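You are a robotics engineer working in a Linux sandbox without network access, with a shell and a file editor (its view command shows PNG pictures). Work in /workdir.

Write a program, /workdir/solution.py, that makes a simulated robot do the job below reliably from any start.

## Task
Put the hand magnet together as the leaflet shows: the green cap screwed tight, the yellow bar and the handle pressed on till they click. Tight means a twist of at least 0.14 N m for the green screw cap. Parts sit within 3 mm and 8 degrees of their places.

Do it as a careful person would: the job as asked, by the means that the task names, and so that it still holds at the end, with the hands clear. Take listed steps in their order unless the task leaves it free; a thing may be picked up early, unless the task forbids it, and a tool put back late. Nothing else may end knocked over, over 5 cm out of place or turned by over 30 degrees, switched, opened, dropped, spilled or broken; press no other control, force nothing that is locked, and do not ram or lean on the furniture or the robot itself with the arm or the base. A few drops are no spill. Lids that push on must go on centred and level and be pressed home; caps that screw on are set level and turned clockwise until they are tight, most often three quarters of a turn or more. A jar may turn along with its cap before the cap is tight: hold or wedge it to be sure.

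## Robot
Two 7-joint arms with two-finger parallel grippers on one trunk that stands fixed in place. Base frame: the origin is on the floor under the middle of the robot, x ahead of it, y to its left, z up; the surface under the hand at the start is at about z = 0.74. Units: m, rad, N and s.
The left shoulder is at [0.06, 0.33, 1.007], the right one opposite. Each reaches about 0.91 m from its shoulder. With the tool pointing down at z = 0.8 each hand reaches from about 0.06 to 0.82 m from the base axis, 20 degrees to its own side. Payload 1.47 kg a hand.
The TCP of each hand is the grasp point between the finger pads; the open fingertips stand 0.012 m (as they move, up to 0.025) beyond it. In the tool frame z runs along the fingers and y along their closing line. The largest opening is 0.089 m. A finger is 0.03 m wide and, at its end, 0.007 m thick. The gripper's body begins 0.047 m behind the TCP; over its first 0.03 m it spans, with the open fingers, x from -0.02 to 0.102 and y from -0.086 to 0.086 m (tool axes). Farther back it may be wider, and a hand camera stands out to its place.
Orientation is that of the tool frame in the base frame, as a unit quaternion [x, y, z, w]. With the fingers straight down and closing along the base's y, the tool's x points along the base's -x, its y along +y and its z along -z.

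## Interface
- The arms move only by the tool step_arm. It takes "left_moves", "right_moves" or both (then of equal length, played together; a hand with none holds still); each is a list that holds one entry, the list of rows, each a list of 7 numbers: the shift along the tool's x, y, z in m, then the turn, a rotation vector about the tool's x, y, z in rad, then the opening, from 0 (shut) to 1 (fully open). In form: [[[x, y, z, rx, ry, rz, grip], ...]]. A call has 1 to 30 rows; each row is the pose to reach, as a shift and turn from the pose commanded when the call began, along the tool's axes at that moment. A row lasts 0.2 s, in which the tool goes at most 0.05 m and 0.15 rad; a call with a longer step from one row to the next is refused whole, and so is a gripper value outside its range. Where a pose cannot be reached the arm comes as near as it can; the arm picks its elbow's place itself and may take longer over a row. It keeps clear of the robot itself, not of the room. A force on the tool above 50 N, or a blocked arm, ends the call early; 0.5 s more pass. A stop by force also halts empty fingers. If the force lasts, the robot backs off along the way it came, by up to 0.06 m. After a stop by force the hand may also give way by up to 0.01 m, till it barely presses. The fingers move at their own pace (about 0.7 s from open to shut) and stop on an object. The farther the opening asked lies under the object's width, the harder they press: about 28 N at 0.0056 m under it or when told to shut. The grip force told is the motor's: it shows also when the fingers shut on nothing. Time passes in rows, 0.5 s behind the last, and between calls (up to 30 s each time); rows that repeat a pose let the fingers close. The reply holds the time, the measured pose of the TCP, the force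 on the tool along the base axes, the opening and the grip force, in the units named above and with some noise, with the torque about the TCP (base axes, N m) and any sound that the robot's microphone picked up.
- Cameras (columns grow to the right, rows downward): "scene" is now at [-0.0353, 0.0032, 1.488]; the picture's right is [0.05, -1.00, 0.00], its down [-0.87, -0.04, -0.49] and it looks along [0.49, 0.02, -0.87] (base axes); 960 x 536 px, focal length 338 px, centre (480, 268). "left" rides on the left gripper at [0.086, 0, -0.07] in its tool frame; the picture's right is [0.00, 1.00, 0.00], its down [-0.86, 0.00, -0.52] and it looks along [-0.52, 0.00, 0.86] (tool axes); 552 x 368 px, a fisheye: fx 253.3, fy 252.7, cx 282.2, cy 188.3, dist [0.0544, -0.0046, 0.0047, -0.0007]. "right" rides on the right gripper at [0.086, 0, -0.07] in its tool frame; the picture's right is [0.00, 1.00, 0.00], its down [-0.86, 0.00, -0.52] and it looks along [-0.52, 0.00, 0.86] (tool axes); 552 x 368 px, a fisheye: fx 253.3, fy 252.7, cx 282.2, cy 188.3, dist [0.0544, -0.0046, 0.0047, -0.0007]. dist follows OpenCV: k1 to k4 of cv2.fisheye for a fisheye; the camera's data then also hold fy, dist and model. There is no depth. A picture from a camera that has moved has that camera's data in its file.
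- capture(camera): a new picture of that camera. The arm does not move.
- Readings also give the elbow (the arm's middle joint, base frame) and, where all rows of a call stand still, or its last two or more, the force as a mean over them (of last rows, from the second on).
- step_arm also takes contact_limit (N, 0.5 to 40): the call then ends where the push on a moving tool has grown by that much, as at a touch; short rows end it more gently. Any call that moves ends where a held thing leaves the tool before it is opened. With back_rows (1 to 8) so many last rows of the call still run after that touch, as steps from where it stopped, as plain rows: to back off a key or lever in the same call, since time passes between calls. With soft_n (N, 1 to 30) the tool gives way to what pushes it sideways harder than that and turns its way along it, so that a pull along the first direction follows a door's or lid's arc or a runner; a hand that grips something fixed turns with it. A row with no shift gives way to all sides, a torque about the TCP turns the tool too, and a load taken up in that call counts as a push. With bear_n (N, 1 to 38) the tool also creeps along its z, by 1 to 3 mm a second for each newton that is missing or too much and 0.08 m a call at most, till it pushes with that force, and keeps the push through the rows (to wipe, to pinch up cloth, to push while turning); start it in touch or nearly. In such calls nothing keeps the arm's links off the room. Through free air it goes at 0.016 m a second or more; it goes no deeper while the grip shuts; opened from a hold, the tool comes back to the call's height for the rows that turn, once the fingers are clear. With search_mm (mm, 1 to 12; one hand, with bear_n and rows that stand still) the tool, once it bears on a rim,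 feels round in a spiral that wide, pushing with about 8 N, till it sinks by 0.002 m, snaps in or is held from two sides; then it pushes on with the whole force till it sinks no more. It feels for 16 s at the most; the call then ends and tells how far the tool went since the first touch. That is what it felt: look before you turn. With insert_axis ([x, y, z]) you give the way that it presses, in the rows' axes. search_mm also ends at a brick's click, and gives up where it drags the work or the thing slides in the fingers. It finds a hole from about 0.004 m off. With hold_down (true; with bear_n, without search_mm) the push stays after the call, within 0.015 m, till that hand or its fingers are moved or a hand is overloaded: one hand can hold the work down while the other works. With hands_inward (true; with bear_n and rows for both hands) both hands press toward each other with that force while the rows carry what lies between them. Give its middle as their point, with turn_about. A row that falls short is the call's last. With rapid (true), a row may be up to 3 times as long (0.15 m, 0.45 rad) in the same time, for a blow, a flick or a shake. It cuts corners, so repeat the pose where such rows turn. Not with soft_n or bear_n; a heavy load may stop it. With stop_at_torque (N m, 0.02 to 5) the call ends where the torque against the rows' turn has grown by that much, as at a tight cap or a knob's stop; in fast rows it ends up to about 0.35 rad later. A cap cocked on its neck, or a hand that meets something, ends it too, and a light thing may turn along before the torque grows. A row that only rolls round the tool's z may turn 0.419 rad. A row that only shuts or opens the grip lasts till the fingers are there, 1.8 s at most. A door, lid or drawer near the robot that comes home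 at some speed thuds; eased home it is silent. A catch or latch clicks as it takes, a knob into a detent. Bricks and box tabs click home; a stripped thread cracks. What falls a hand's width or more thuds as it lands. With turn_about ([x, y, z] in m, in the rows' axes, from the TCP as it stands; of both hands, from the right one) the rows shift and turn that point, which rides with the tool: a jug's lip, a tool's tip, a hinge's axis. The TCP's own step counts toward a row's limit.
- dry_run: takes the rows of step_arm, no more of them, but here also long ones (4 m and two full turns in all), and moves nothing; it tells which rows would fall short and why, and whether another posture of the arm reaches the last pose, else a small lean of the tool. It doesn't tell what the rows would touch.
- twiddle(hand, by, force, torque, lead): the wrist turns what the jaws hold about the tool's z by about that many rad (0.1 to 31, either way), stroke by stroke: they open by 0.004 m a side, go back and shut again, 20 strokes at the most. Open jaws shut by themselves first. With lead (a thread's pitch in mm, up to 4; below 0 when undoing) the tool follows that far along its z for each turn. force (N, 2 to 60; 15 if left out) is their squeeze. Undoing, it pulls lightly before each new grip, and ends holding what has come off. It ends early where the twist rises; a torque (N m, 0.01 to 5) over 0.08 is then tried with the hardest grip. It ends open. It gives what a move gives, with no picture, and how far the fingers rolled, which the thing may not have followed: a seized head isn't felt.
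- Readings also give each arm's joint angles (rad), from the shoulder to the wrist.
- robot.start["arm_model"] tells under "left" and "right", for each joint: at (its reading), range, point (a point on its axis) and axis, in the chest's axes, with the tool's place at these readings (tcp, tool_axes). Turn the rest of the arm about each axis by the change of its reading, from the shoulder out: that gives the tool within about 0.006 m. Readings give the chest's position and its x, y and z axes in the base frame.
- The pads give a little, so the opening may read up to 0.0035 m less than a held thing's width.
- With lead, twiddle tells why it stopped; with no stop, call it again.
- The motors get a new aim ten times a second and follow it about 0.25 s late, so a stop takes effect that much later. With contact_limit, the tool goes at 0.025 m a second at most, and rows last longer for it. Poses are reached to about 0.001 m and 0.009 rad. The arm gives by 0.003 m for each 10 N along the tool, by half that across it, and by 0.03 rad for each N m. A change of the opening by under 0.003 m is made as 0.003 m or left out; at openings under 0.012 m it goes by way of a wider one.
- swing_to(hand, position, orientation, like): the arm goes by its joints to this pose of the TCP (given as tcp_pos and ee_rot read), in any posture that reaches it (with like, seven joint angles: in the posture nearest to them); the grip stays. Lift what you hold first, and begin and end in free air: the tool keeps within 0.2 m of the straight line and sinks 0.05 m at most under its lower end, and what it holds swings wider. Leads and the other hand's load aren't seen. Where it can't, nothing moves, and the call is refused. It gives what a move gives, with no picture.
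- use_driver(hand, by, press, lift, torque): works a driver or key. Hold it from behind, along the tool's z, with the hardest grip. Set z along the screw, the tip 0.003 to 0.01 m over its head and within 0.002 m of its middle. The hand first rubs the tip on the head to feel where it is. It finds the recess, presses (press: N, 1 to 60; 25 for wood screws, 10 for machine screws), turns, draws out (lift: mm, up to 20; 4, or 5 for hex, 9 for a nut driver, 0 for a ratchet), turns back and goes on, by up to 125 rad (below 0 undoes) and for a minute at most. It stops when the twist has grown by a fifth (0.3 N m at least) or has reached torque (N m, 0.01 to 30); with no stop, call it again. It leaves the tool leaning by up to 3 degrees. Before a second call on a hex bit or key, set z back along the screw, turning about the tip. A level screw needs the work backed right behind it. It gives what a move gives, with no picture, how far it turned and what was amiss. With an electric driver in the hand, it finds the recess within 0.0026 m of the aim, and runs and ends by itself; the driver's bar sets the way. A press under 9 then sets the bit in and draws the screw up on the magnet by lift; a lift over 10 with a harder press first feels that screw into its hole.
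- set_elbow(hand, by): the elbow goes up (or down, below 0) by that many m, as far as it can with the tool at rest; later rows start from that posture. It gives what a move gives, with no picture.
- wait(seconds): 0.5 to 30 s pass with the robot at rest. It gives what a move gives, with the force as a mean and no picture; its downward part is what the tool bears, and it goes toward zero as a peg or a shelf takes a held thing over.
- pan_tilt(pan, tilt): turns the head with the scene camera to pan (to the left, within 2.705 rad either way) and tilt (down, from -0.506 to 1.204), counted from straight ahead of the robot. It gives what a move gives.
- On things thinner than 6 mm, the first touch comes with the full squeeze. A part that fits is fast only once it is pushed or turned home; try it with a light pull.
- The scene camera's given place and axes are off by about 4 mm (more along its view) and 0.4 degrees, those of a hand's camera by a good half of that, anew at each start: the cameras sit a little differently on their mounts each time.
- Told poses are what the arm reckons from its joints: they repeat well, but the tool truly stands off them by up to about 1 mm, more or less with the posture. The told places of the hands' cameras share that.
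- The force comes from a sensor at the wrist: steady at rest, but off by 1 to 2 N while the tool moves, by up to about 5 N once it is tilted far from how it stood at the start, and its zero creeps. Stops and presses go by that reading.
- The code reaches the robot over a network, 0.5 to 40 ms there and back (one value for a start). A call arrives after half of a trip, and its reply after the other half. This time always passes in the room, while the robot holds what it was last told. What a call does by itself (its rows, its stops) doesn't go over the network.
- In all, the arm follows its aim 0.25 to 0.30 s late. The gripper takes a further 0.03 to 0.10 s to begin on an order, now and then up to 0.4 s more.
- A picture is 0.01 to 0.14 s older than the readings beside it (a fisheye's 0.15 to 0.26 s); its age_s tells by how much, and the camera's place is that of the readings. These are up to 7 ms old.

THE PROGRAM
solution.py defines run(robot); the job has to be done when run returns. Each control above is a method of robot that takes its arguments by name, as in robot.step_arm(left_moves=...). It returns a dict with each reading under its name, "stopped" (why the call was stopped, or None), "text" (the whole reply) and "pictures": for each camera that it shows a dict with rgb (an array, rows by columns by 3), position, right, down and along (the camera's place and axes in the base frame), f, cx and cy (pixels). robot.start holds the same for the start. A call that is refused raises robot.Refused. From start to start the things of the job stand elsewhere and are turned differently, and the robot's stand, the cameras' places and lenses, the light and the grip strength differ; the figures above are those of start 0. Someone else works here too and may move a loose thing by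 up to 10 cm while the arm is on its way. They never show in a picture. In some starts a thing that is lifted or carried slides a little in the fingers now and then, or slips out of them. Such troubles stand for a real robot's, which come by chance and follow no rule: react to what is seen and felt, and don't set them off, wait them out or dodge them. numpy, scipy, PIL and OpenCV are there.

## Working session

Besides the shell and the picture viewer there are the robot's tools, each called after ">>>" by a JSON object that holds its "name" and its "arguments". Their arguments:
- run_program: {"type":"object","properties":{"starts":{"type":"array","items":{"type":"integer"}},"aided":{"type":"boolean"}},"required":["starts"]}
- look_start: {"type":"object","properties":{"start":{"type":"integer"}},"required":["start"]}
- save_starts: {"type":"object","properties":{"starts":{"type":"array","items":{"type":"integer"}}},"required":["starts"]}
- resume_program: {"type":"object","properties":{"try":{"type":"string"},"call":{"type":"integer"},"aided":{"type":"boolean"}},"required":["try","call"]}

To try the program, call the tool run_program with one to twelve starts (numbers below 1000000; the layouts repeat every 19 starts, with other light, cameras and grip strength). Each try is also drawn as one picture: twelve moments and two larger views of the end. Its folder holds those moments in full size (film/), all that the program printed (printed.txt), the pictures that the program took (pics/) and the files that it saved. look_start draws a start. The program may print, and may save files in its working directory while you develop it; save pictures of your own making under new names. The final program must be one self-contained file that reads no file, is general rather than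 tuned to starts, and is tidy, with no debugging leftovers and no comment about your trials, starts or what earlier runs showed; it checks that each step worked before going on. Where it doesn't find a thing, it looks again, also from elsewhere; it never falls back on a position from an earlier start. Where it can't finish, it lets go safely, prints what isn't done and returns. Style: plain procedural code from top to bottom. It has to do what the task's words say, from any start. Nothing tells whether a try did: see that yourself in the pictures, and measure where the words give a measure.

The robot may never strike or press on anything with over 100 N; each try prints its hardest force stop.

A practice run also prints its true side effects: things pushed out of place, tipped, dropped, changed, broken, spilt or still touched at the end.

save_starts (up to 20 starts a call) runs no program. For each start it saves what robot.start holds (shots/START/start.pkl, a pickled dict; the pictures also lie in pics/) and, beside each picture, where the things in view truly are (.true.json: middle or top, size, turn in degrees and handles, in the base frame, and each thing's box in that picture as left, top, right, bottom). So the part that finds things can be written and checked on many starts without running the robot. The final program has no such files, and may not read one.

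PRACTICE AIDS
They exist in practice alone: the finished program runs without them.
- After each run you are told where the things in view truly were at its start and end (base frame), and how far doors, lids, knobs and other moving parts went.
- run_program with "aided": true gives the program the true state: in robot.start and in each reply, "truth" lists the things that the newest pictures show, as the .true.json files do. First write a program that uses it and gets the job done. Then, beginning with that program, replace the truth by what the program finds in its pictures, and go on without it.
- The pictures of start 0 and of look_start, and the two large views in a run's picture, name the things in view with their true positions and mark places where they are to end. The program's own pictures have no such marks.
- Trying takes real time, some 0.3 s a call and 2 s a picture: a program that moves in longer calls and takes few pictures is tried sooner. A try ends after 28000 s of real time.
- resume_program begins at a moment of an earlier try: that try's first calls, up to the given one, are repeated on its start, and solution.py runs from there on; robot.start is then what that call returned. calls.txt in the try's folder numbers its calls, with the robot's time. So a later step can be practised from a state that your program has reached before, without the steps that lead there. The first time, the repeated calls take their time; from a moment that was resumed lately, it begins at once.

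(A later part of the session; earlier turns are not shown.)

```bash
cd /workdir && cat src/30_vision.py
```

```text
# ---------------------------------------------------------------- pictures

def project(view, points):
    """Pixel columns and rows of points in the base frame."""
    x, y, z = np.moveaxis((points - view["pose"][:3, 3]) @ view["pose"][:3, :3], -1, 0)
    scale = 1 / np.maximum(z, 1e-3)
    if view["dist"] is not None:
        radius = np.hypot(x, y) + 1e-12
        angle = np.arctan2(radius, z)
        scale = angle * np.polyval([*view["dist"][::-1], 1], np.minimum(angle, 1.5) ** 2) / radius
    return np.stack([x * scale, y * scale], -1) * view["focal"] + view["centre"]


def sample(image, pixels):
    pixels = np.float32(pixels)
    return cv2.remap(image, pixels[..., 0], pixels[..., 1], cv2.INTER_LINEAR)


def make_view(picture, tool=None, width=None, fix=np.eye(4)):
    """A picture with its camera, its colour gradients and the mask of what it shows of the bench."""
    camera = frame(*(picture[key] for key in ("right", "down", "along", "position")))
    camera = pose(camera[:3, 3], turn_of(camera))
    rgb = cv2.GaussianBlur(np.float32(picture["rgb"]), (0, 0), 0.6)
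    level = cv2.GaussianBlur(rgb.mean(2), (0, 0), 3)[..., None] + 40
    view = dict(pose=camera @ fix, rgb=rgb, dist=picture.get("dist"),
                focal=np.array([picture["f"], picture.get("fy", picture["f"])]),
                centre=np.array([picture["cx"], picture["cy"]]),
                gx=cv2.Scharr(rgb, -1, 1, 0) / 32 / level, gy=cv2.Scharr(rgb, -1, 0, 1) / 32 / level)
    free = np.zeros(rgb.shape[:2], np.float32)
    free[3:-3, 3:-3] = 1
    if tool is not None:
        rows, columns = np.indices(free.shape)
        free *= np.hypot(columns - picture["cx"], rows - picture["cy"]) < 1.1 * picture["f"]
        for solid in placed(fingers(width) + hand_body(width)[:3], tool):
            hull = cv2.convexHull(np.int32(project(view, skin([solid], 0.01)).round()))
            cv2.fillConvexPoly(free, hull, 0)
    view["free"] = cv2.erode(free, np.ones((7, 7)))
    return view


def visible_edges(edges, distance, eye):
    """Those points of an outline that are seen from the eye, with their directions."""
    points, along, radius = edges[:, :3], edges[:, 3:6], edges[:, 6:]
    away = points - eye
    away -= along * (away * along).sum(1, keepdims=True)
    sine = np.minimum(abs(radius) / np.linalg.norm(away, axis=1, keepdims=True), 1)
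    away = unit(away)
    points = points + radius * np.sqrt(1 - sine ** 2) * np.cross(along, away) - abs(radius) * sine * away
    ray, travelled, seen = unit(eye - points), np.zeros(len(points)), np.ones(len(points), bool)
    for step in 0.0007 * 1.25 ** np.arange(15):
        gap = distance(points + ray * travelled[:, None])
        seen &= gap > -0.0002
        travelled += np.maximum(gap, step)
    return points[seen], along[seen]


def match_edges(view, points, along, reach):
    """For edge points of a model: how their pixels move across the edge when they move, how
    many pixels off the picture's edge lies, and how well it matches (0 to 1)."""
    pixels = project(view, points)
    slope = (project(view, points[:, None] + 1e-4 * np.eye(3)) - pixels[:, None]) / 1e-4
    tangent = unit((slope * along[..., None]).sum(1))
    normal = tangent[:, ::-1] * [1, -1]
    offsets = np.arange(-2.5 * reach - 1, 2.5 * reach + 1.1, 0.5)
    line = pixels[:, None] + offsets[:, None] * normal[:, None]
    gx, gy = sample(view["gx"], line), sample(view["gy"], line)
    nx, ny = np.float32(normal.T)[..., None, None]
    across = np.sqrt(((gx * nx + gy * ny) ** 2).sum(2))
    strength = np.maximum(across - np.sqrt(((gx * ny - gy * nx) ** 2).sum(2)), 0)[:, 1:-1] ** 2
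    before, here, after = across[:, :-2], across[:, 1:-1], across[:, 2:]
    offsets = offsets[1:-1] + 0.25 * (after - before) / np.maximum(2 * here - before - after, 1e-6)
    match = (strength / (strength + 0.04 ** 2) * ((here > before) & (here >= after))
             * np.exp(-0.5 * (offsets / reach) ** 2))
    best = np.arange(len(points)), match.argmax(1)
    return (slope * normal[:, None]).sum(2), np.where(match[best] > 0, offsets[best], 0), match[best]


def in_sight(view, model, T, cover=()):
    """The model's edge points that this view shows when it stands at T, in the model's frame."""
    eye = carry(np.linalg.inv(T), view["pose"][:3, 3])
    solids = model["solids"] + placed(cover, np.linalg.inv(T))
    points, along = visible_edges(model["edges"], distance_to(solids), eye)
    free = sample(view["free"], project(view, carry(T, points))[None])[0] > 0.5 if len(points) else []
    return points[free], along[free]


def edge_equations(view, points, along, reach):
    """Weighted rows that tie a shift and a turn about the base origin to the edges' offsets."""
    if not len(points):
        return np.zeros((0, 6)), np.zeros(0)
    slope, offset, match = match_edges(view, points, along, reach)
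    weight = np.sqrt(match)
    return np.c_[slope, np.cross(points, slope)] * weight[:, None], offset * weight


def about(T):
    """Turns a shift and turn along T's own axes into one about the base origin."""
    R = T[:3, :3]
    return np.block([[R, np.cross(T[:3, 3], R.T).T], [np.zeros((3, 3)), R]])


def fit(model, T, views, slack, cover=(), axes=None, reaches=(4, 3, 2, 1.5, 1)):
    """The pose near T at which the model's edges lie on those of the pictures. slack is how
    far it may be expected to shift along and turn about the given axes (else its own)."""
    axes = T if axes is None else axes
    stiffness, moved, own = np.diag(1 / np.square(slack)), np.zeros(6), np.linalg.inv(axes) @ T
    stiffness[3:, 3:] += 1e8 * model["round"] * np.outer(own[:3, 2], own[:3, 2])
    for reach in reaches:
        seen = [(view, *in_sight(view, model, T, cover)) for view in views]
        for _ in range(2):
            rows = [edge_equations(view, carry(T, points), along @ T[:3, :3].T, reach)
                    for view, points, along in seen]
            A, b = np.vstack([A for A, _ in rows]) @ about(axes), np.concatenate([b for _, b in rows])
            step = np.linalg.solve(A.T @ A + stiffness, A.T @ b - stiffness @ moved)
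            axes, moved = axes @ pose(step[:3], step[3:]), moved + step
            T = axes @ own
    return T


def calibrate(board, views, pivot):
    """Fits the board's pose and the error in a camera's mounting to views taken while the
    hand turned about the upright through the pivot."""
    stiffness = np.diag(1 / np.square([0.01, 0.01, 1e-5, 0.003, 0.003, 0.05] + [0.003] * 3 + [0.005] * 3))
    fix = np.eye(4)
    for reach in np.repeat((10, 7, 5, 3, 2, 1.5, 1), 3):
        H, g = stiffness.copy(), -stiffness @ np.r_[np.zeros(6), fix[:3, 3], turn_of(fix)]
        for view in views:
            view = dict(view, pose=view["pose"] @ fix)
            points, along = in_sight(view, MODELS["board"], board)
            A, b = edge_equations(view, carry(board, points), along @ board[:3, :3].T, reach)
            A = np.c_[A @ about(pose(pivot)), -A @ about(view["pose"])]
            H, g = H + A.T @ A, g + A.T @ b
        step = np.linalg.solve(H, g)
        board, fix = pose(pivot + step[:3], step[3:6]) @ pose(-pivot) @ board, fix @ pose(step[6:9], step[9:])
    return board, fix


def edge_score(model, T, views, cover=()):
    """The share of the model's visible outline that the pictures bear out."""
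    matches = [np.zeros(10)]
    for view in views:
        points, along = in_sight(view, model, T, cover)
        if len(points):
            matches.append(match_edges(view, carry(T, points), along @ T[:3, :3].T, 1)[2])
    return np.concatenate(matches).mean()


def ramp(x, start, end):
    return np.clip((x - start) / (end - start), 0, 1)


def add_colours(view, board):
    """Maps of how much each pixel has each part's colour, judged against the board's wood."""
    pixels = project(view, carry(board, skin([box((-110, -270, 0), (110, 270, 0))], 0.01)))[None]
    shown = sample(view["free"], pixels) > 0.5
    wood = np.median(sample(view["rgb"], pixels)[shown], 0) if shown.sum() > 50 else (158, 130, 92)
    red, light, blue = np.moveaxis(np.log((view["rgb"] + 4) / (np.float32(wood) + 4)), -1, 0)
    around = np.float32(cv2.medianBlur(np.uint8(view["rgb"]), 61))
    change = np.log((view["rgb"] + 4) / (around + 4))
    green = ramp(red - light, -0.35, -0.55)
    grey = ramp(blue - light, 0.08, 0.2) * (1 - green)
    odd = ramp(np.linalg.norm(change, axis=2), 0.08, 0.25)
    view["colours"] = dict(green=green, yellow=ramp(blue - light, -0.2, -0.45),
                           dark=grey * ramp(light, -0.15, -0.4), grey=grey * odd,
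                           light=grey * odd * ramp(light, -0.2, 0.15), brightness=light)


def uncovered(view, solids):
    """The mask of what a view shows beside these solids."""
    mask = view["free"].copy()
    for solid in solids:
        if solid.get("ground"):
            continue
        points = skin([solid], 0.01)
        if ((points - view["pose"][:3, 3]) @ view["pose"][:3, 2]).min() > 0:
            cv2.fillConvexPoly(mask, cv2.convexHull(np.int32(project(view, points).round())), 0)
    return cv2.erode(mask, np.ones((3, 3)))


def colour_share(layers, points):
    """The mean of a colour map over the views that show each point."""
    total = sum(sample(layer, project(view, points)) for view, layer in layers)
    return total[..., 0] / (total[..., 1] + 0.2)


def colour_layers(model, views, cover):
    masks = [uncovered(view, cover) for view in views]
    return [(view, np.dstack([view["colours"][model["colour"]] * mask, mask])) for view, mask in zip(views, masks)]


def judge(model, T, layers, cover):
    """How well a part at T agrees with the pictures' edges and colours, and whether it could rest there."""
    gap = distance_to(cover)(carry(T, model["skin"])).min()
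    tint = colour_share(layers, carry(T, model["core"])[None]).mean()
    return (edge_score(model, T, [view for view, _ in layers], cover) * ramp(tint, 0, model["tint"])
            * ramp(gap, -0.008, -0.002) * ramp(gap, 0.009, 0.003))


def polish(model, T, layers, cover, rounds):
    """Fits a part from T and from poses scattered round the best so far; gives score and pose."""
    views, random = [view for view, _ in layers], np.random.default_rng(0)
    swing = min(0.25, 0.012 / model["extent"])
    best, start = (0.0, T), T
    for _ in range(rounds):
        T = fit(model, start, views, (0.01, 0.01, 0.01, 0.2, 0.2, 0.2), cover)
        best = max(best, (judge(model, T, layers, cover), T), key=first)
        start = (best[1] @ pose(model["middle"] + random.normal(0, 0.002, 3), random.normal(0, swing, 3))
                 @ pose(-model["middle"]))
    return best


def best_layers(layers, point):
    """The nearest few of the views that show this point."""
    return sorted(layers, key=lambda layer: np.linalg.norm(layer[0]["pose"][:3, 3] - point)
                  - sample(layer[1], project(layer[0], point)[None, None])[0, 0, 1])[:4]


def search(model, views, spots, cover):
    """Looks for a part over a grid of spots on the bench; gives score and pose of the best find."""
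    layers = colour_layers(model, views, cover)
    shares = [np.float32(colour_share(layers, spots + height * Z)) for height in (0.004, 0.014)]
    contrast = np.max([cv2.GaussianBlur(share, (0, 0), 1.5) - cv2.GaussianBlur(share, (0, 0), 8)
                       for share in shares], 0)
    finds = [(0.0, np.eye(4), layers)]
    while contrast.max() > 0.06 and len(finds) < 40:
        place = spots.reshape(-1, 3)[contrast.argmax()]
        away = np.linalg.norm(spots - place, axis=2)
        contrast[away < 0.025] = 0
        near, close, guesses = spots[away < model["size"]], best_layers(layers, place + 0.01 * Z), []
        for rest in model["rests"]:
            score = (colour_share(close, near[:, None] + carry(rest, model["core"])).mean(1)
                     - 0.5 * colour_share(close, near[:, None] + carry(rest, model["halo"])).mean(1))
            guesses.append((score.max(), pose(near[score.argmax()]) @ rest))
        guesses.sort(key=first, reverse=True)
        for _ in range(4):
            if guesses:
                T = guesses[0][1]
                finds.append((*polish(model, T, close, cover, 1), close))
                guesses = [guess for guess in guesses if guess[1][:3, 2] @ T[:3, 2] < 0.8]
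    finds.sort(key=first, reverse=True)
    score, T, close = max(((*polish(model, T, close, cover, 6), close) for _, T, close in finds[:3]), key=first)
    overturned = T @ pose(model["middle"]) @ turned(X, 180) @ pose(-model["middle"])
    return max((score, T), polish(model, overturned, close, cover, 3), key=first)


def grid(xs, ys, z):
    return np.stack(np.meshgrid(xs, ys, [z]), -1)[:, :, 0]


def board_in(view):
    """The pose of the work board in a picture of the whole bench: a patch of wood of its size."""
    spots = grid(np.arange(0.1, 1.0, 0.005), np.arange(-0.7, 0.7, 0.005), BOARD_Z)
    rgb = sample(view["rgb"], project(view, spots)) + 4
    warmth = np.log(rgb[..., 0] / rgb[..., 2])
    wood, finds = np.float32(ramp(warmth - np.percentile(warmth, 40), 0.15, 0.35)), []
    patch = grid(*[np.arange(-70, 71) * 0.005] * 2, 0)
    for heading in range(-30, 31, 2):
        beyond = (abs(carry(turned(Z, -heading), patch)) - BOARD[0]["half"])[..., :2].max(2)
        inner, rim = beyond < 0, abs(beyond - 0.015) < 0.015
        match = cv2.filter2D(wood, -1, inner / inner.sum() - rim / rim.sum())
        finds.append((match.max(), pose(spots.reshape(-1, 3)[match.argmax()]) @ turned(Z, heading)))
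    return fit(MODELS["board"], max(finds, key=first)[1], [view], (0.01, 0.01, 1e-6, 1e-6, 1e-6, 0.05))
```

```bash
cd /workdir && cat src/40_motion.py src/50_looking.py
```

```text
# ---------------------------------------------------------------- arms

FULL_OPENING = 0.0889
DOWN = turned(Y, 180)
EASY_JOINTS = np.array([0.5, -0.3, 0, 2.1, 0, 1.2, 0])
JOINT_WEIGHTS = np.array([0.3, 0.3, 1, 0.1, 0.3, 0.3, 0.02])
LONGEST_SWING = np.array([1, 1, 1, 1, 1, 1, 2.5])
LEAST_ELBOW_BEND = 0.6

link = {}    # the robot, its last reply and the snaps heard
hands = {}   # by side: the arm's model, the pose and opening last asked for, its load, its corrections
where = {}   # the poses of the things that have been found
fitted = []  # the parts that are on or in the can


def arm_poses(side, joints):
    """For rows of joint angles: the tool's poses, the joints' axes and points on these."""
    model = hands[side]["model"]
    T, axes, anchors = np.tile(hands[side]["chest"], (len(joints), 1, 1)), [], []
    for angles, at, axis, point in zip(joints.T, model["at"], model["axis"], model["point"]):
        step = np.tile(np.eye(4), (len(joints), 1, 1))
        step[:, :3, :3] = Rotation.from_rotvec(np.outer(angles - at, unit(np.array(axis)))).as_matrix()
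        step[:, :3, 3] = point - step[:, :3, :3] @ point
        T = T @ step
        axes.append(T[:, :3, :3] @ axis)
        anchors.append(T[:, :3, :3] @ point + T[:, :3, 3])
    return T @ frame(*model["tool_axes"], model["tcp"]), np.stack(axes, 1), np.stack(anchors, 1)


def reach_for(side, goals, joints):
    """Joint angles for each goal, found from these, and how awkward they are (huge if out of reach)."""
    low, high = np.array(hands[side]["model"]["range"]).T
    low[3] = LEAST_ELBOW_BEND
    for count in range(45):
        tools, axes, anchors = arm_poses(side, joints)
        error = np.c_[goals[:, :3, 3] - tools[:, :3, 3],
                      0.3 * turn_of(goals[:, :3, :3] @ tools[:, :3, :3].transpose(0, 2, 1))]
        J = np.concatenate([np.cross(axes, tools[:, None, :3, 3] - anchors), 0.3 * axes], 2)
        cramp = np.maximum(low + 0.45 - joints, 0) - np.maximum(joints - high + 0.45, 0)
        ease = (cramp - 0.3 * JOINT_WEIGHTS * (joints - EASY_JOINTS)) * (np.arange(7) < 6) * (count < 38)
        wanted = error[..., None] - J.transpose(0, 2, 1) @ ease[..., None]
        step = (J @ np.linalg.solve(J.transpose(0, 2, 1) @ J + 1e-4 * np.eye(6), wanted))[..., 0] + ease
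        joints = joints + step / np.maximum(1, abs(step).max(1, keepdims=True) / 0.4)
        joints[:, :6] = np.clip(joints[:, :6], low[:6] + 0.05, high[:6] - 0.05)
        joints[:, 6] = (joints[:, 6] + np.pi) % (2 * np.pi) - np.pi
    return joints, (np.square(joints - EASY_JOINTS) @ JOINT_WEIGHTS + 30 * np.square(cramp).sum(1)
                    + 1e3 * (np.linalg.norm(error, axis=1) > 0.002))


def postures(side, goals):
    """The easiest joint angles for each goal, and how awkward they are."""
    seeds = [[*EASY_JOINTS[:4], *wrist, 0] for wrist in ((0, 1.2), (1.3, 1), (-1.3, 1), (0, -0.6))]
    joints, cost = reach_for(side, np.repeat(goals, 4, 0), np.tile(seeds, (len(goals), 1)))
    best = 4 * np.arange(len(goals)) + cost.reshape(-1, 4).argmin(1)
    return joints[best], cost[best]


def wound_back(side, T, span):
    """T rolled about its z so that the wrist has room for a clockwise roll by span."""
    joints = postures(side, [T])[0][0]
    return T @ pose(turn=Z * (joints[6] * hands[side]["sign"] - span / 2))


def bench(*left_out):
    """The solids of the table and of all that is known to be on it."""
    return placed(TABLE, where["board"]) + [solid for name, T in where.items() if name not in left_out
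                                            for solid in placed(MODELS[name]["solids"], T)]


def obstacles(*left_out):
    return bench(*left_out) + placed(LEAFLETS, where["board"]) + TRUNK if "board" in where else TRUNK


def arm_clearance(side, joints, distance):
    """For rows of joint angles, how far forearm and wrist stay from the obstacles."""
    tools, _, anchors = arm_poses(side, joints)
    ends = np.stack([anchors[:, 3], anchors[:, 5], tools[:, :3, 3] - 0.25 * tools[:, :3, 2]], 1)
    share = np.linspace(0, 1, 10)[:, None, None, None]
    return distance(ends[:, :2] * share + ends[:, 1:] * (1 - share)).min((0, 2)) - 0.06


def hand_skin(width, load=()):
    return np.r_[skin([*fingers(width), *load], 0.006), skin(hand_body(width) + CAMERA_BODY, 0.015)]


def command(name, **arguments):
    link["reply"] = getattr(link["robot"], name)(**arguments)
    link["snaps"] += "snap" in str(link["reply"].get("heard"))
    log_call(name, arguments)  #DEV
    return link["reply"]


def reading(side, key):
    return np.array(link["reply"][f"{side}_{key}"])


def told_tool(side):
    return pose(reading(side, "tcp_pos"), Rotation.from_quat(reading(side, "ee_rot")).as_rotvec())


def tool(side):
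    """The tool's pose, corrected by what its camera last saw of the board."""
    return hands[side]["drift"] @ told_tool(side)


def send(side, steps, **options):
    """Plays rows of shift and turn; tells whether they ran to their end."""
    hand, last = hands[side], np.array(steps[-1])
    rows = [[*map(float, step), min(1.0, hand["width"] / FULL_OPENING)] for step in steps]
    stopped = command("step_arm", **{f"{side}_moves": [rows]}, **options)["stopped"]
    if stopped:
        last *= (np.linalg.inv(hand["aim"]) @ told_tool(side))[:3, 3] @ last[:3] / (last[:3] @ last[:3] + 1e-9)
    hand["aim"] = hand["aim"] @ pose(last[:3], last[3:])
    if "bear_n" in options or not alike(hand["aim"], told_tool(side), 0.002, 1.5):
        hand["aim"] = told_tool(side)
    return not stopped


def glide(side, T, pace=0.03, **options):
    """Moves the tool straight to T, by pace metres a row; tells whether it got there."""
    way = np.linalg.inv(hands[side]["drift"] @ hands[side]["aim"]) @ T
    if alike(way, np.eye(4), 0.0001, 0.05):
        return True
    count = int(min(30, 1 + max(np.linalg.norm(way[:3, 3]) / pace, np.linalg.norm(turn_of(way)) / 0.13)))
    steps = np.outer(np.arange(1, count + 1) / count, np.r_[way[:3, 3], turn_of(way)])
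    return send(side, steps, **options) and alike(tool(side), T, 0.005, 3)


def set_fingers(side, width):
    if width != hands[side]["width"]:
        hands[side]["width"] = width
        send(side, np.zeros((2, 6)))


def swing(side, T, joints):
    """Takes the arm to T by its joints, or else straight; tells whether nothing stopped it."""
    told = np.linalg.inv(hands[side]["drift"]) @ T
    try:
        command("swing_to", hand=side, position=told[:3, 3].tolist(), like=joints.tolist(),
                orientation=Rotation.from_matrix(told[:3, :3]).as_quat().tolist())
        hands[side]["aim"] = told if alike(told, told_tool(side), 0.002, 1.5) else told_tool(side)
    except link["robot"].Refused:
        log("REFUSED swing", side, T[:3, 3], joints, reading(side, "joint angles"), traceback.format_exc().splitlines()[-1])  #DEV
        glide(side, T)
    return not link["reply"]["stopped"]


def joint_path(corners, longest):
    """Rows of joint angles from the first corner on by way of the others, in steps no longer than given."""
    return np.vstack([np.linspace(a, b, 2 + int((abs(b - a) / longest).max()))[1:]
                      for a, b in zip(corners, corners[1:])])


def travel(side, goal, joints=None):
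    """Takes the tool and its load up over everything, across and down; tells whether it got to
    the goal. Where no route has room, nothing moves."""
    points, distance = hand_skin(reading(side, "opening"), hands[side]["load"]), distance_to(obstacles())
    top = max([BOARD_Z + 0.07] + [carry(T, MODELS[name]["skin"])[:, 2].max() for name, T in where.items()])
    seeds = np.array([reading(side, "joint angles"), postures(side, [goal])[0][0] if joints is None else joints])
    routes = []
    for level in top + np.array([0.03, 0.06, 0.1, 0.15]) + 0.1 * (len(where) < 4):
        ends = np.array([nudged(T, Z * max(0, level - carry(T, points)[:, 2].min())) for T in (tool(side), goal)])
        (begin, end), cost = reach_for(side, ends, seeds)
        for bend in (0, 0.3, 0.6, 0.9):
            corners = [begin, (begin + end) / 2 * (1 - bend) + EASY_JOINTS * bend, end] if bend else [begin, end]
            path = joint_path(corners, LONGEST_SWING / 10)
            gap = min(distance(carry(arm_poses(side, path)[0], points)).min(),
                      arm_clearance(side, path, distance).min())
            routes.append((min(gap, 0.02) - (cost.max() > 500), ends, joint_path(corners, LONGEST_SWING)))
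    gap, ends, stops = max(routes, key=first)
    log("NOTE gap%.3f" % gap, side, goal[:3, 3]) if gap < 0.012 else None  #DEV
    if gap < 0.002:
        return False
    if not alike(ends[0], tool(side), 0.005, 3) and not glide(side, ends[0]) and link["reply"]["stopped"]:
        return False
    for T, joints in zip([*arm_poses(side, stops)[0][:-1], ends[1]], stops):
        if not swing(side, T, joints):
            return False
    return alike(tool(side), ends[1], 0.02, 10) and glide(side, goal)


def approach(side, goal, joints=None):
    """Goes straight to a goal that is near, else over the top."""
    return glide(side, goal) if alike(tool(side), goal, 0.07, 20) else travel(side, goal, joints)


def go_to(side, goal):
    """Takes the empty hand to a place that the job can't do without."""
    if not (travel(side, goal) or travel(side, goal)):
        raise RuntimeError(f"the {side} arm found no free way")


def park(side):
    sign = hands[side]["sign"]
    goal = pose((0.22, 0.55 * sign, 1.02)) @ turned(Z, 90 * sign) @ DOWN
    if not alike(tool(side), goal, 0.03, 10):
        travel(side, goal)


def make_way(side):
    park("left" if side == "right" else "right")


# ---------------------------------------------------------------- looking

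UPRIGHT = (0.003, 0.003, 1e-6, 1e-6, 1e-6, 1e-6)
RESTING = (0.01, 0.01, 0.0005, 0.003, 0.003, 0.2)
BENCH_SPOTS = grid(np.arange(-0.24, 0.13, 0.004), np.arange(-0.46, 0.46, 0.004), -0.004)
LOOKOUTS = [(-0.05, 0.15), (-0.05, -0.15), (-0.12, 0), (-0.08, 0.33), (-0.08, -0.33), (0.03, 0)]
EASIEST_FIRST = ("cap", "handle", "rod", "bar", "magnet", "buffer", "spring")

last_seen = {}  # by name, where a part that is now missing was last
doubts = []     # names and places of finds that a closer look did not bear out


def take_picture(side):
    command("wait", seconds=0.5)
    picture = link["robot"].capture(camera=side)["pictures"][side]
    return picture, told_tool(side), float(reading(side, "opening"))


def registered(side, shot):
    """The view of a hand's picture, set right by the board in it; corrects the tool's pose too."""
    view, board = make_view(*shot, hands[side]["fix"]), where["board"]
    cover = bench("board")[1:] + placed(hands[side]["load"], shot[1])
    seen = fit(MODELS["board"], board, [view], (0.001,) * 3 + (0.003,) * 3, cover)
    hands[side]["drift"] = board @ np.linalg.inv(seen)
    view["pose"] = hands[side]["drift"] @ view["pose"]
    add_colours(view, board)
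    log_view(side, shot, view, cover)  #DEV
    return view


def look(side):
    return registered(side, take_picture(side))


def turn_and_look(side, spot):
    """Four pictures, a quarter turn apart, from as nearly over a spot as the hand has room to turn."""
    spot = carry(where["board"], carry(np.linalg.inv(where["board"]), spot).clip((-0.14, -0.4, 0), (0.04, 0.4, 0)))
    make_way(side)
    set_fingers(side, 0.02)
    T = wound_back(side, pose((*spot[:2], 0.99 if "handle" in fitted else 0.93)) @ DOWN, 1.5 * np.pi)
    if not travel(side, T):
        return []
    shots = [take_picture(side)]
    for quarter in (90, 180, 270):
        glide(side, T @ turned(Z, quarter))
        shots.append(take_picture(side))
    return shots


def find_board():
    for side in hands:
        park(side)
    for pan, tilt in ((0, 1.0), (0.3, 0.85), (-0.3, 0.85), (0, 1.2)):
        command("pan_tilt", pan=pan, tilt=tilt)
        view = make_view(link["robot"].capture(camera="scene")["pictures"]["scene"])
        board = board_in(view)
        if edge_score(MODELS["board"], board, [view]) > 0.35:
            return board
    raise RuntimeError("the work board is not in sight")


def survey_board():
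    """Finds board and can, calibrates both hands' cameras on them, and gives the views taken."""
    where["board"] = find_board()
    views = []
    for (side, hand), lookout in zip(hands.items(), LOOKOUTS):
        shots = turn_and_look(side, carry(where["board"], np.array([*lookout, 0])))
        if not shots:
            raise RuntimeError(f"the {side} hand could not get over the board")
        board, hand["fix"] = calibrate(where["board"], [make_view(*shot) for shot in shots], tool(side)[:3, 3])
        if not views:
            where["board"] = pose((*board[:2, 3], BOARD_Z), turn_of(board) * Z)
        views += [registered(side, shot) for shot in shots]
    where["can"] = fit(MODELS["can"], where["board"] @ CAN_SEAT, views, UPRIGHT, bench("can"))
    return views


def tidied(name, T):
    """A part's pose, set level where it is so within the fit's error; the spring can't stand
    aslant. A round part gets a level x axis."""
    model = MODELS[name]
    T = T @ pose(model["middle"])
    if name in ("magnet", "buffer", "spring") and T[2, 2] < 0:
        T = T @ turned(X, 180)
    if model["round"]:
        T = T @ pose(turn=Z * np.arctan2(-T[2, 0], T[2, 1]))
    up = T[2, :3]
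    level = Z if name == "spring" and up[2] > 0.9 else unit(up * (abs(up) > 0.003 / model["extent"]))
    return T @ pose(turn=turn_between(level, up)) @ pose(-model["middle"])


def refit(name, T, views, slack):
    """Score and pose of a part that is expected at T, within a slack along the base axes."""
    model, cover = MODELS[name], bench(name)
    T = fit(model, T, views, slack, cover, pose(carry(T, model["middle"])), (6, 4, 3, 2, 1.5, 1))
    return edge_score(model, T, views, cover), T


def missing():
    return [name for name in EASIEST_FIRST if name not in where]


def search_views(views, leniency=0.0):
    """Looks in these views for the parts whose places are not known."""
    for name in missing():
        places = [place for doubted, place in doubts if doubted == name]
        ruled_out = [box((-15, -15, -3), (15, 15, 3), T=pose(place)) for place in places
                     if sum(np.linalg.norm(place - other) < 0.01 for other in places) > 1]
        score, T = search(MODELS[name], views, carry(where["board"], BENCH_SPOTS), bench() + ruled_out)
        if score > (0.6 if name in ("magnet", "buffer") else 0.45) - leniency:
            T = tidied(name, T)
            near = [view for view, _ in best_layers(colour_layers(MODELS[name], views, bench()), T[:3, 3])]
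            where[name] = refit(name, T, near, (0.003, 0.003, 0.003, 1e-6, 1e-6, 0.03))[1]
        log_part("search %.2f" % score, name, where.get(name, T))  #DEV


def search_from(spot, leniency=0.0):
    side = "left" if spot[1] > 0 else "right"
    views = [registered(side, shot) for shot in turn_and_look(side, spot)]
    if views:
        search_views(views, leniency)


def middle_of(name):
    return carry(where[name], MODELS[name]["middle"])


def forget(name, doubted=False):
    last_seen[name] = middle_of(name)
    del where[name]
    if doubted:
        doubts.append((name, last_seen[name]))


def find_missing():
    """Looks from one place after another for parts that are not where they were last seen. What
    shows only far off is looked at again from over it."""
    spots = [last_seen[name] for name in missing() if name in last_seen]
    spots += [carry(where["board"], np.array([*lookout, 0])) for lookout in LOOKOUTS]
    for leniency in (0, 0.15):
        for spot in spots:
            sought = missing()
            if not sought:
                return
            search_from(spot, leniency)
            for name in sought:
                if name in where and np.linalg.norm((middle_of(name) - spot)[:2]) > 0.13 and not leniency:
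                    forget(name)
                    search_from(last_seen[name])
        doubts.clear()
    if missing():
        raise RuntimeError(f"the {missing()[0]} is nowhere to be seen")


def clear_sight(name, eyes):
    """How clear (0 to 1) the sight of a part is from each of these places."""
    lines = middle_of(name) + (eyes[..., None, :] - middle_of(name)) * np.linspace(0.25, 1, 50)[:, None]
    return ramp(distance_to(bench(name, "board"))(lines).min(-1), 0.002, 0.015)


def still_there(name, view):
    """Tells whether a part lies where it was last seen, as far as the view shows. Forgets it if
    not, and likewise its neighbours."""
    eye = view["pose"][:3, 3]
    for other in [other for other in EASIEST_FIRST if other in where and other not in (name, *fitted)]:
        model, T = MODELS[other], where[other]
        plain = len(in_sight(view, model, T, bench(other))[0]) > 0.3 * len(model["edges"])
        if plain and clear_sight(other, eye) > 0.5 and np.linalg.norm(T[:3, 3] - eye) < 0.25:
            log("neighbour", other, "%.2f" % refit(other, T, [view], RESTING)[0])  #DEV
            if refit(other, T, [view], RESTING)[0] < 0.2:
                forget(other, doubted=True)
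    if clear_sight(name, eye) == 0:
        log("NOTE hidden")  #DEV
        return True
    score, T = refit(name, where[name], [view], RESTING)
    log_part("there %.2f" % score, name, T)  #DEV
    if score > 0.3 and alike(T, where[name], 0.006, 8):
        where[name] = T
    else:
        forget(name, doubted=score < 0.3)
    return name in where
```

```bash
cd /workdir && cat vw.py ed.py build.py digest.py; cat dev_hooks.py
```

```text
# vw.py RUN_startS idx [idx...] [z=zoom] -> v.png overlays of logged views
from dev import *
def getviews(run):
    V=pickle.load(open(f'/workdir/runs/{run}/views.pkl','rb'))
    for v in V:
        p=v['shot'][0]; v['shot']=(dict(p,rgb=cv2.imdecode(p['rgb'],1)),*v['shot'][1:])
    return V
def mk(v):
    w=make_view(*v['shot'],v['fix']); w['pose']=v['pose']; where.clear(); where.update(v['where']); add_colours(w,where['board']); return w
if __name__=='__main__':
    V=getviews(sys.argv[1]); ims=[]; crop=[int(a[2:]) for a in sys.argv if a.startswith('c=')]
    for i in [int(a) for a in sys.argv[2:] if '=' not in a]:
        v=V[i]; w=mk(v); items=[carry(T,in_sight(w,MODELS[n],T,bench(n))[0]) for tag,n,T in v['marks']]
        if crop: im=draw(w,items,zoom=520/crop[0],size=crop[0],at=None if sum(map(len,items)) else v['shot'][1][:3,3])
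        else: im=draw(w,items+[carry(where['board'],in_sight(w,MODELS['board'],where['board'],bench('board')[1:])[0])],zoom=1.4)
        ims.append(label(im,'%d '%i+' '.join(t+' '+n for t,n,_ in v['marks'])))
    sheet(ims,min(len(ims),3 if crop else 2))
def sub(f,a,b):
    f='/workdir/src/'+f; s=open(f).read(); assert s.count(a)==1,(f,a,s.count(a)); open(f,'w').write(s.replace(a,b))
def between(f,a,b,new):
    f='/workdir/src/'+f; s=open(f).read(); i=s.index(a); j=s.index(b,i) if b else len(s); open(f,'w').write(s[:i]+new+s[j:])
V,M,L,P,J='30_vision.py','40_motion.py','50_looking.py','60_planning.py','70_job.py'
"""build.py dev [state.pkl ...] | final"""
import sys,glob
src='\n\n'.join(open(f).read().rstrip('\n')+'\n' for f in sorted(glob.glob('/workdir/src/*.py')))
if sys.argv[1]=='final':
    out=[]
    for l in src.split('\n'):
        if l.endswith('#DEV'): continue
        if l.endswith('  #UNDENT'): l=l[4:-9]
        out.append(l)
    src='\n'.join(out)
else:
    src+=open('/workdir/dev_hooks.py').read()+'\nRESUME=%r\n'%[open(f,'rb').read() for f in sys.argv[2:]]
open('/workdir/solution.py','w').write(src)
compile(src,'solution.py','exec'); print(len(src.split('\n')),'lines')
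"""digest.py RUN [starts]: one line per part with what happened"""
import sys,glob,re,os
run=sys.argv[1]
ds=sorted(glob.glob(f'runs/{run}_start*'),key=lambda d:int(d.split('start')[1]))
if len(sys.argv)>2: ds=[d for d in ds if d.split('start')[1] in sys.argv[2:]]
for d in ds:
    s=int(d.split('start')[1]); print('---',s,'layout',s%19)
    if not os.path.exists(d+'/log.txt'): continue
    cur=[]
    for l in open(d+'/log.txt'):
        w=l.split()
        if not w: continue
        if l.startswith('====='): 
            if cur: print('  ',' '.join(cur))
            cur=[w[1].upper()+'@'+w[4]]
        elif l.startswith('PLAN'):
            if w[2]=='None': cur.append('NOPLAN')
            else: cur.append('[%s %s/%s%s]'%(w[2][0],w[7],w[10],'' if w[15]!='-999' else ' aside'))
        elif l.startswith('search'): cur.append('s:%s%s'%(w[2][:3],w[1][1:]))
        elif l.startswith('there') and float(w[1])<.45: cur.append('there'+w[1][1:])
        elif l.startswith('neighbour') and float(w[2])<.3: cur.append('nb:%s%s'%(w[1][:3],w[2][1:]))
        elif l.startswith('in hand'):
            a,b=map(float,re.findall(r'[\d.]+',l.split(']')[0])); 
            if max(a,b)<.45 or b>a+.08: cur.append('hand%.2f/%.2f'%(a,b))
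        elif l.startswith('goal') and float(w[1])<.4: cur.append('goal'+w[1][1:])
        elif l.startswith('thread'): cur.append('t'+w[5][2:5])
        elif l.startswith('sitting') and w[2] not in ('magnet','buffer'): cur.append('sit'+w[1][1:])
        elif l.startswith('ring'): cur.append('ring%.1f/%.1f/%.2f'%tuple(map(float,w[2:5])))
        elif l.startswith('over'): cur.append('cap'+re.search(r'([\d.]+) *\] tilt ([\d.]+)',l).expand(r'\1/\2'))
        elif l.startswith('heading'): cur.append('h%.0f'%float(w[2]))
        elif l.startswith(('LOST','REFUSED','unsnapped','Runtime','NOTE')): cur.append(w[0] if w[0]!='NOTE' else '_'.join(w[1:]))
        elif l.startswith('    #'):
            if ' snap' in l: cur.append('SNAP'+''.join(re.findall(r"bear_n': (\d+)",l)))
            for k in ('thud','crack','click','clatter'):
                if k in l: cur.append(k.upper())
            if 'stopped' in l and 'the torque' in l: cur.append('TQ')
            elif 'stopped' in l and 'changed by as much' not in l: cur.append('STOP(%s)'%l.split('stopped')[1].strip()[:70])
        elif l.startswith('END'): cur.append('END'+w[2])
    print('  ',' '.join(cur))


# ================================================================ dev hooks
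import pickle, time, traceback, os, glob
DEV = dict(truth={}, calls=0, views=[], marks=[], t0=time.time())
TRUE_NAMES = dict(cap='green screw cap', handle='bow handle', rod='brass pull rod', bar='yellow release bar', magnet='ring magnet', buffer='buffer ring', spring='return spring', can='magnet can')
TRUE_MID = dict(cap=.008, handle=.0572, rod=.052, bar=.010, magnet=.006, buffer=.0045, spring=.0165, can=.031)
np.set_printoptions(precision=2, suppress=True, linewidth=250)


def log(*a):
    with open('log.txt', 'a') as f:
        print(*a, file=f)


def log_way(T):
    return '%s%s' % (np.round(T[:3, 3] * 1e3, 1), np.round(np.degrees(turn_of(T)), 1))


def log_call(name, a):
    r = link['reply']; DEV['calls'] += 1
    if DEV['calls'] > 900 and not DEV.get('cut'):
        DEV['cut'] = True; raise RuntimeError('too many calls')
    side = a.get('hand') or ('left' if 'left_moves' in a else 'right' if 'right_moves' in a else None)
    if side:
        opts = {k: v for k, v in a.items() if k in ('contact_limit', 'bear_n', 'stop_at_torque', 'search_mm', 'soft_n')}
        log('    #%d %.0fs %s %s' % (DEV['calls'], r['clock'], name, side), opts or '', np.round(reading(side, 'tcp_pos') * 1e3, 1), 'F', r[side + '_force'], 'T', r[side + '_wrist_torque'],
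            'w', r[side + '_opening'], r[side + '_finger_force'], r.get('heard') or '', (r['stopped'] or '')[:110], np.round(reading(side, 'joint angles'), 1) if name == 'swing_to' else '')


def log_view(side, shot, view, cover):
    d = hands[side]['drift']
    DEV['views'].append(dict(side=side, shot=shot, pose=view['pose'], fix=hands[side]['fix'], where=dict(where), load=hands[side]['load'], marks=[]))
    log('  view', len(DEV['views']) - 1, side, 'drift', (carry(d, shot[1][:3, 3]) - shot[1][:3, 3]) * 1e3, np.degrees(turn_of(d)), 'board %.2f n %d' % (edge_score(MODELS['board'], where['board'], [view], cover), len(in_sight(view, MODELS['board'], where['board'], cover)[0])))


def log_part(tag, name, T):
    t = DEV['truth'].get(TRUE_NAMES[name]); c = carry(T, TRUE_MID[name] * Z); tilt = np.degrees(np.arccos(np.clip(T[2, 2], -1, 1)))
    if DEV['views']: DEV['views'][-1]['marks'].append((tag, name, T))
    log(tag, name, np.round(c * 1e3, 1), 'tilt %.1f yaw %.1f' % (tilt, np.degrees(np.arctan2(T[1, 0], T[0, 0]))), '' if t is None else 'ERR %s true tilt %s yaw %s' % (np.round((c - t['centre']) * 1e3, 1), t['tilt'], t['yaw']))


def log_plan(name, p):
    if p is None: return log('PLAN', name, None)
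    U = where[name] @ p['grasp']; g = p['grasp']; pt = carry(np.linalg.inv(g), p['point'])
    log('PLAN', name, p['side'], 'merit %.1f pick lean %.0f place lean %.0f cam up %.2f heading %.0f open %.3f depth %.1f aside %.1f hold %.3f low %.3f' % (
        p['merit'], np.degrees(np.arccos(min(1, -U[2, 2]))), np.degrees(np.arccos(min(1, -g[2, 2]))), g[2, 0], p.get('heading', -999), p['opening'], (tip_reach(p['width']) - pt[2]) * 1e3, pt[0] * 1e3, p['point'][2], release_height(name, p)), p['joints'], p.get('set_joints'))


def log_trouble():
    log(traceback.format_exc())


FLIP = ()


def flip(name):
    """test only: lays a part upside down"""
    global upside_down, grasps
    real, real_grasps = upside_down, grasps
    for _ in range(4):
        find_missing()
        if real(where[name]):
            return log('NOTE flipped', name)
        upside_down = lambda T: True
        grasps = lambda n: [p for p in real_grasps(n) if n == 'cap' or (where[n] @ p['grasp'] @ turned(Y, 70) @ np.linalg.inv(p['grasp']))[2, 2] < -0.85]
        plan = plan_for(name, [], False)
        log_plan(name, plan)
        if plan is None:
            upside_down, grasps = real, real_grasps
            plan = plan_for(name, [], False)
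            log_plan(name, plan)
        if plan is not None and take(name, plan):
            lay_aside(name, plan)
        upside_down, grasps = real, real_grasps
    log('NOTE notflipped', name)


def checkpoint(name):
    if name in FLIP:
        log('===== flip' + name, 'after call', DEV['calls'])
        flip(name)
    log('=====', name, 'after call', DEV['calls'], 'real %.0fs' % (time.time() - DEV['t0']))
    pickle.dump(dict(where=where, fitted=fitted, hands=hands, doubts=doubts, last_seen=last_seen, calls=DEV['calls'], clock=link['reply']['clock'], tcp=link['reply']['left_tcp_pos']), open('state_%s.pkl' % name, 'wb'))


def restore(robot):
    real = robot.capture
    def capture(camera):
        r = real(camera=camera); DEV['calls'] += 1
        t = r.get('truth')
        if t: DEV['truth'].update({x['name']: x for x in (t['things'] if isinstance(t, dict) else t)})
        return r
    robot.capture = capture
    if robot.start['clock'] < 1: return False
    for s in RESUME:
        s = pickle.loads(s)
        if abs(s['clock'] - robot.start['clock']) < 0.3:
            where.update(s['where']); fitted.extend(s['fitted']); hands.update(s['hands']); doubts.extend(s['doubts']); DEV['calls'] = s['calls']; last_seen.update(s.get("last_seen", {}))
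            return True
    raise ValueError('no state for clock %s' % robot.start['clock'])


def log_end():
    log('END real %.0fs' % (time.time() - DEV['t0']), fitted)


_run = run
def run(robot):
    try:
        _run(robot)
    except Exception:
        log_trouble(); raise
    finally:
        for v in DEV['views']:
            p = v['shot'][0]; v['shot'] = (dict(p, rgb=cv2.imencode('.png', np.asarray(p['rgb']))[1]), *v['shot'][1:])
        pickle.dump(DEV['views'], open('views.pkl', 'wb'))
```

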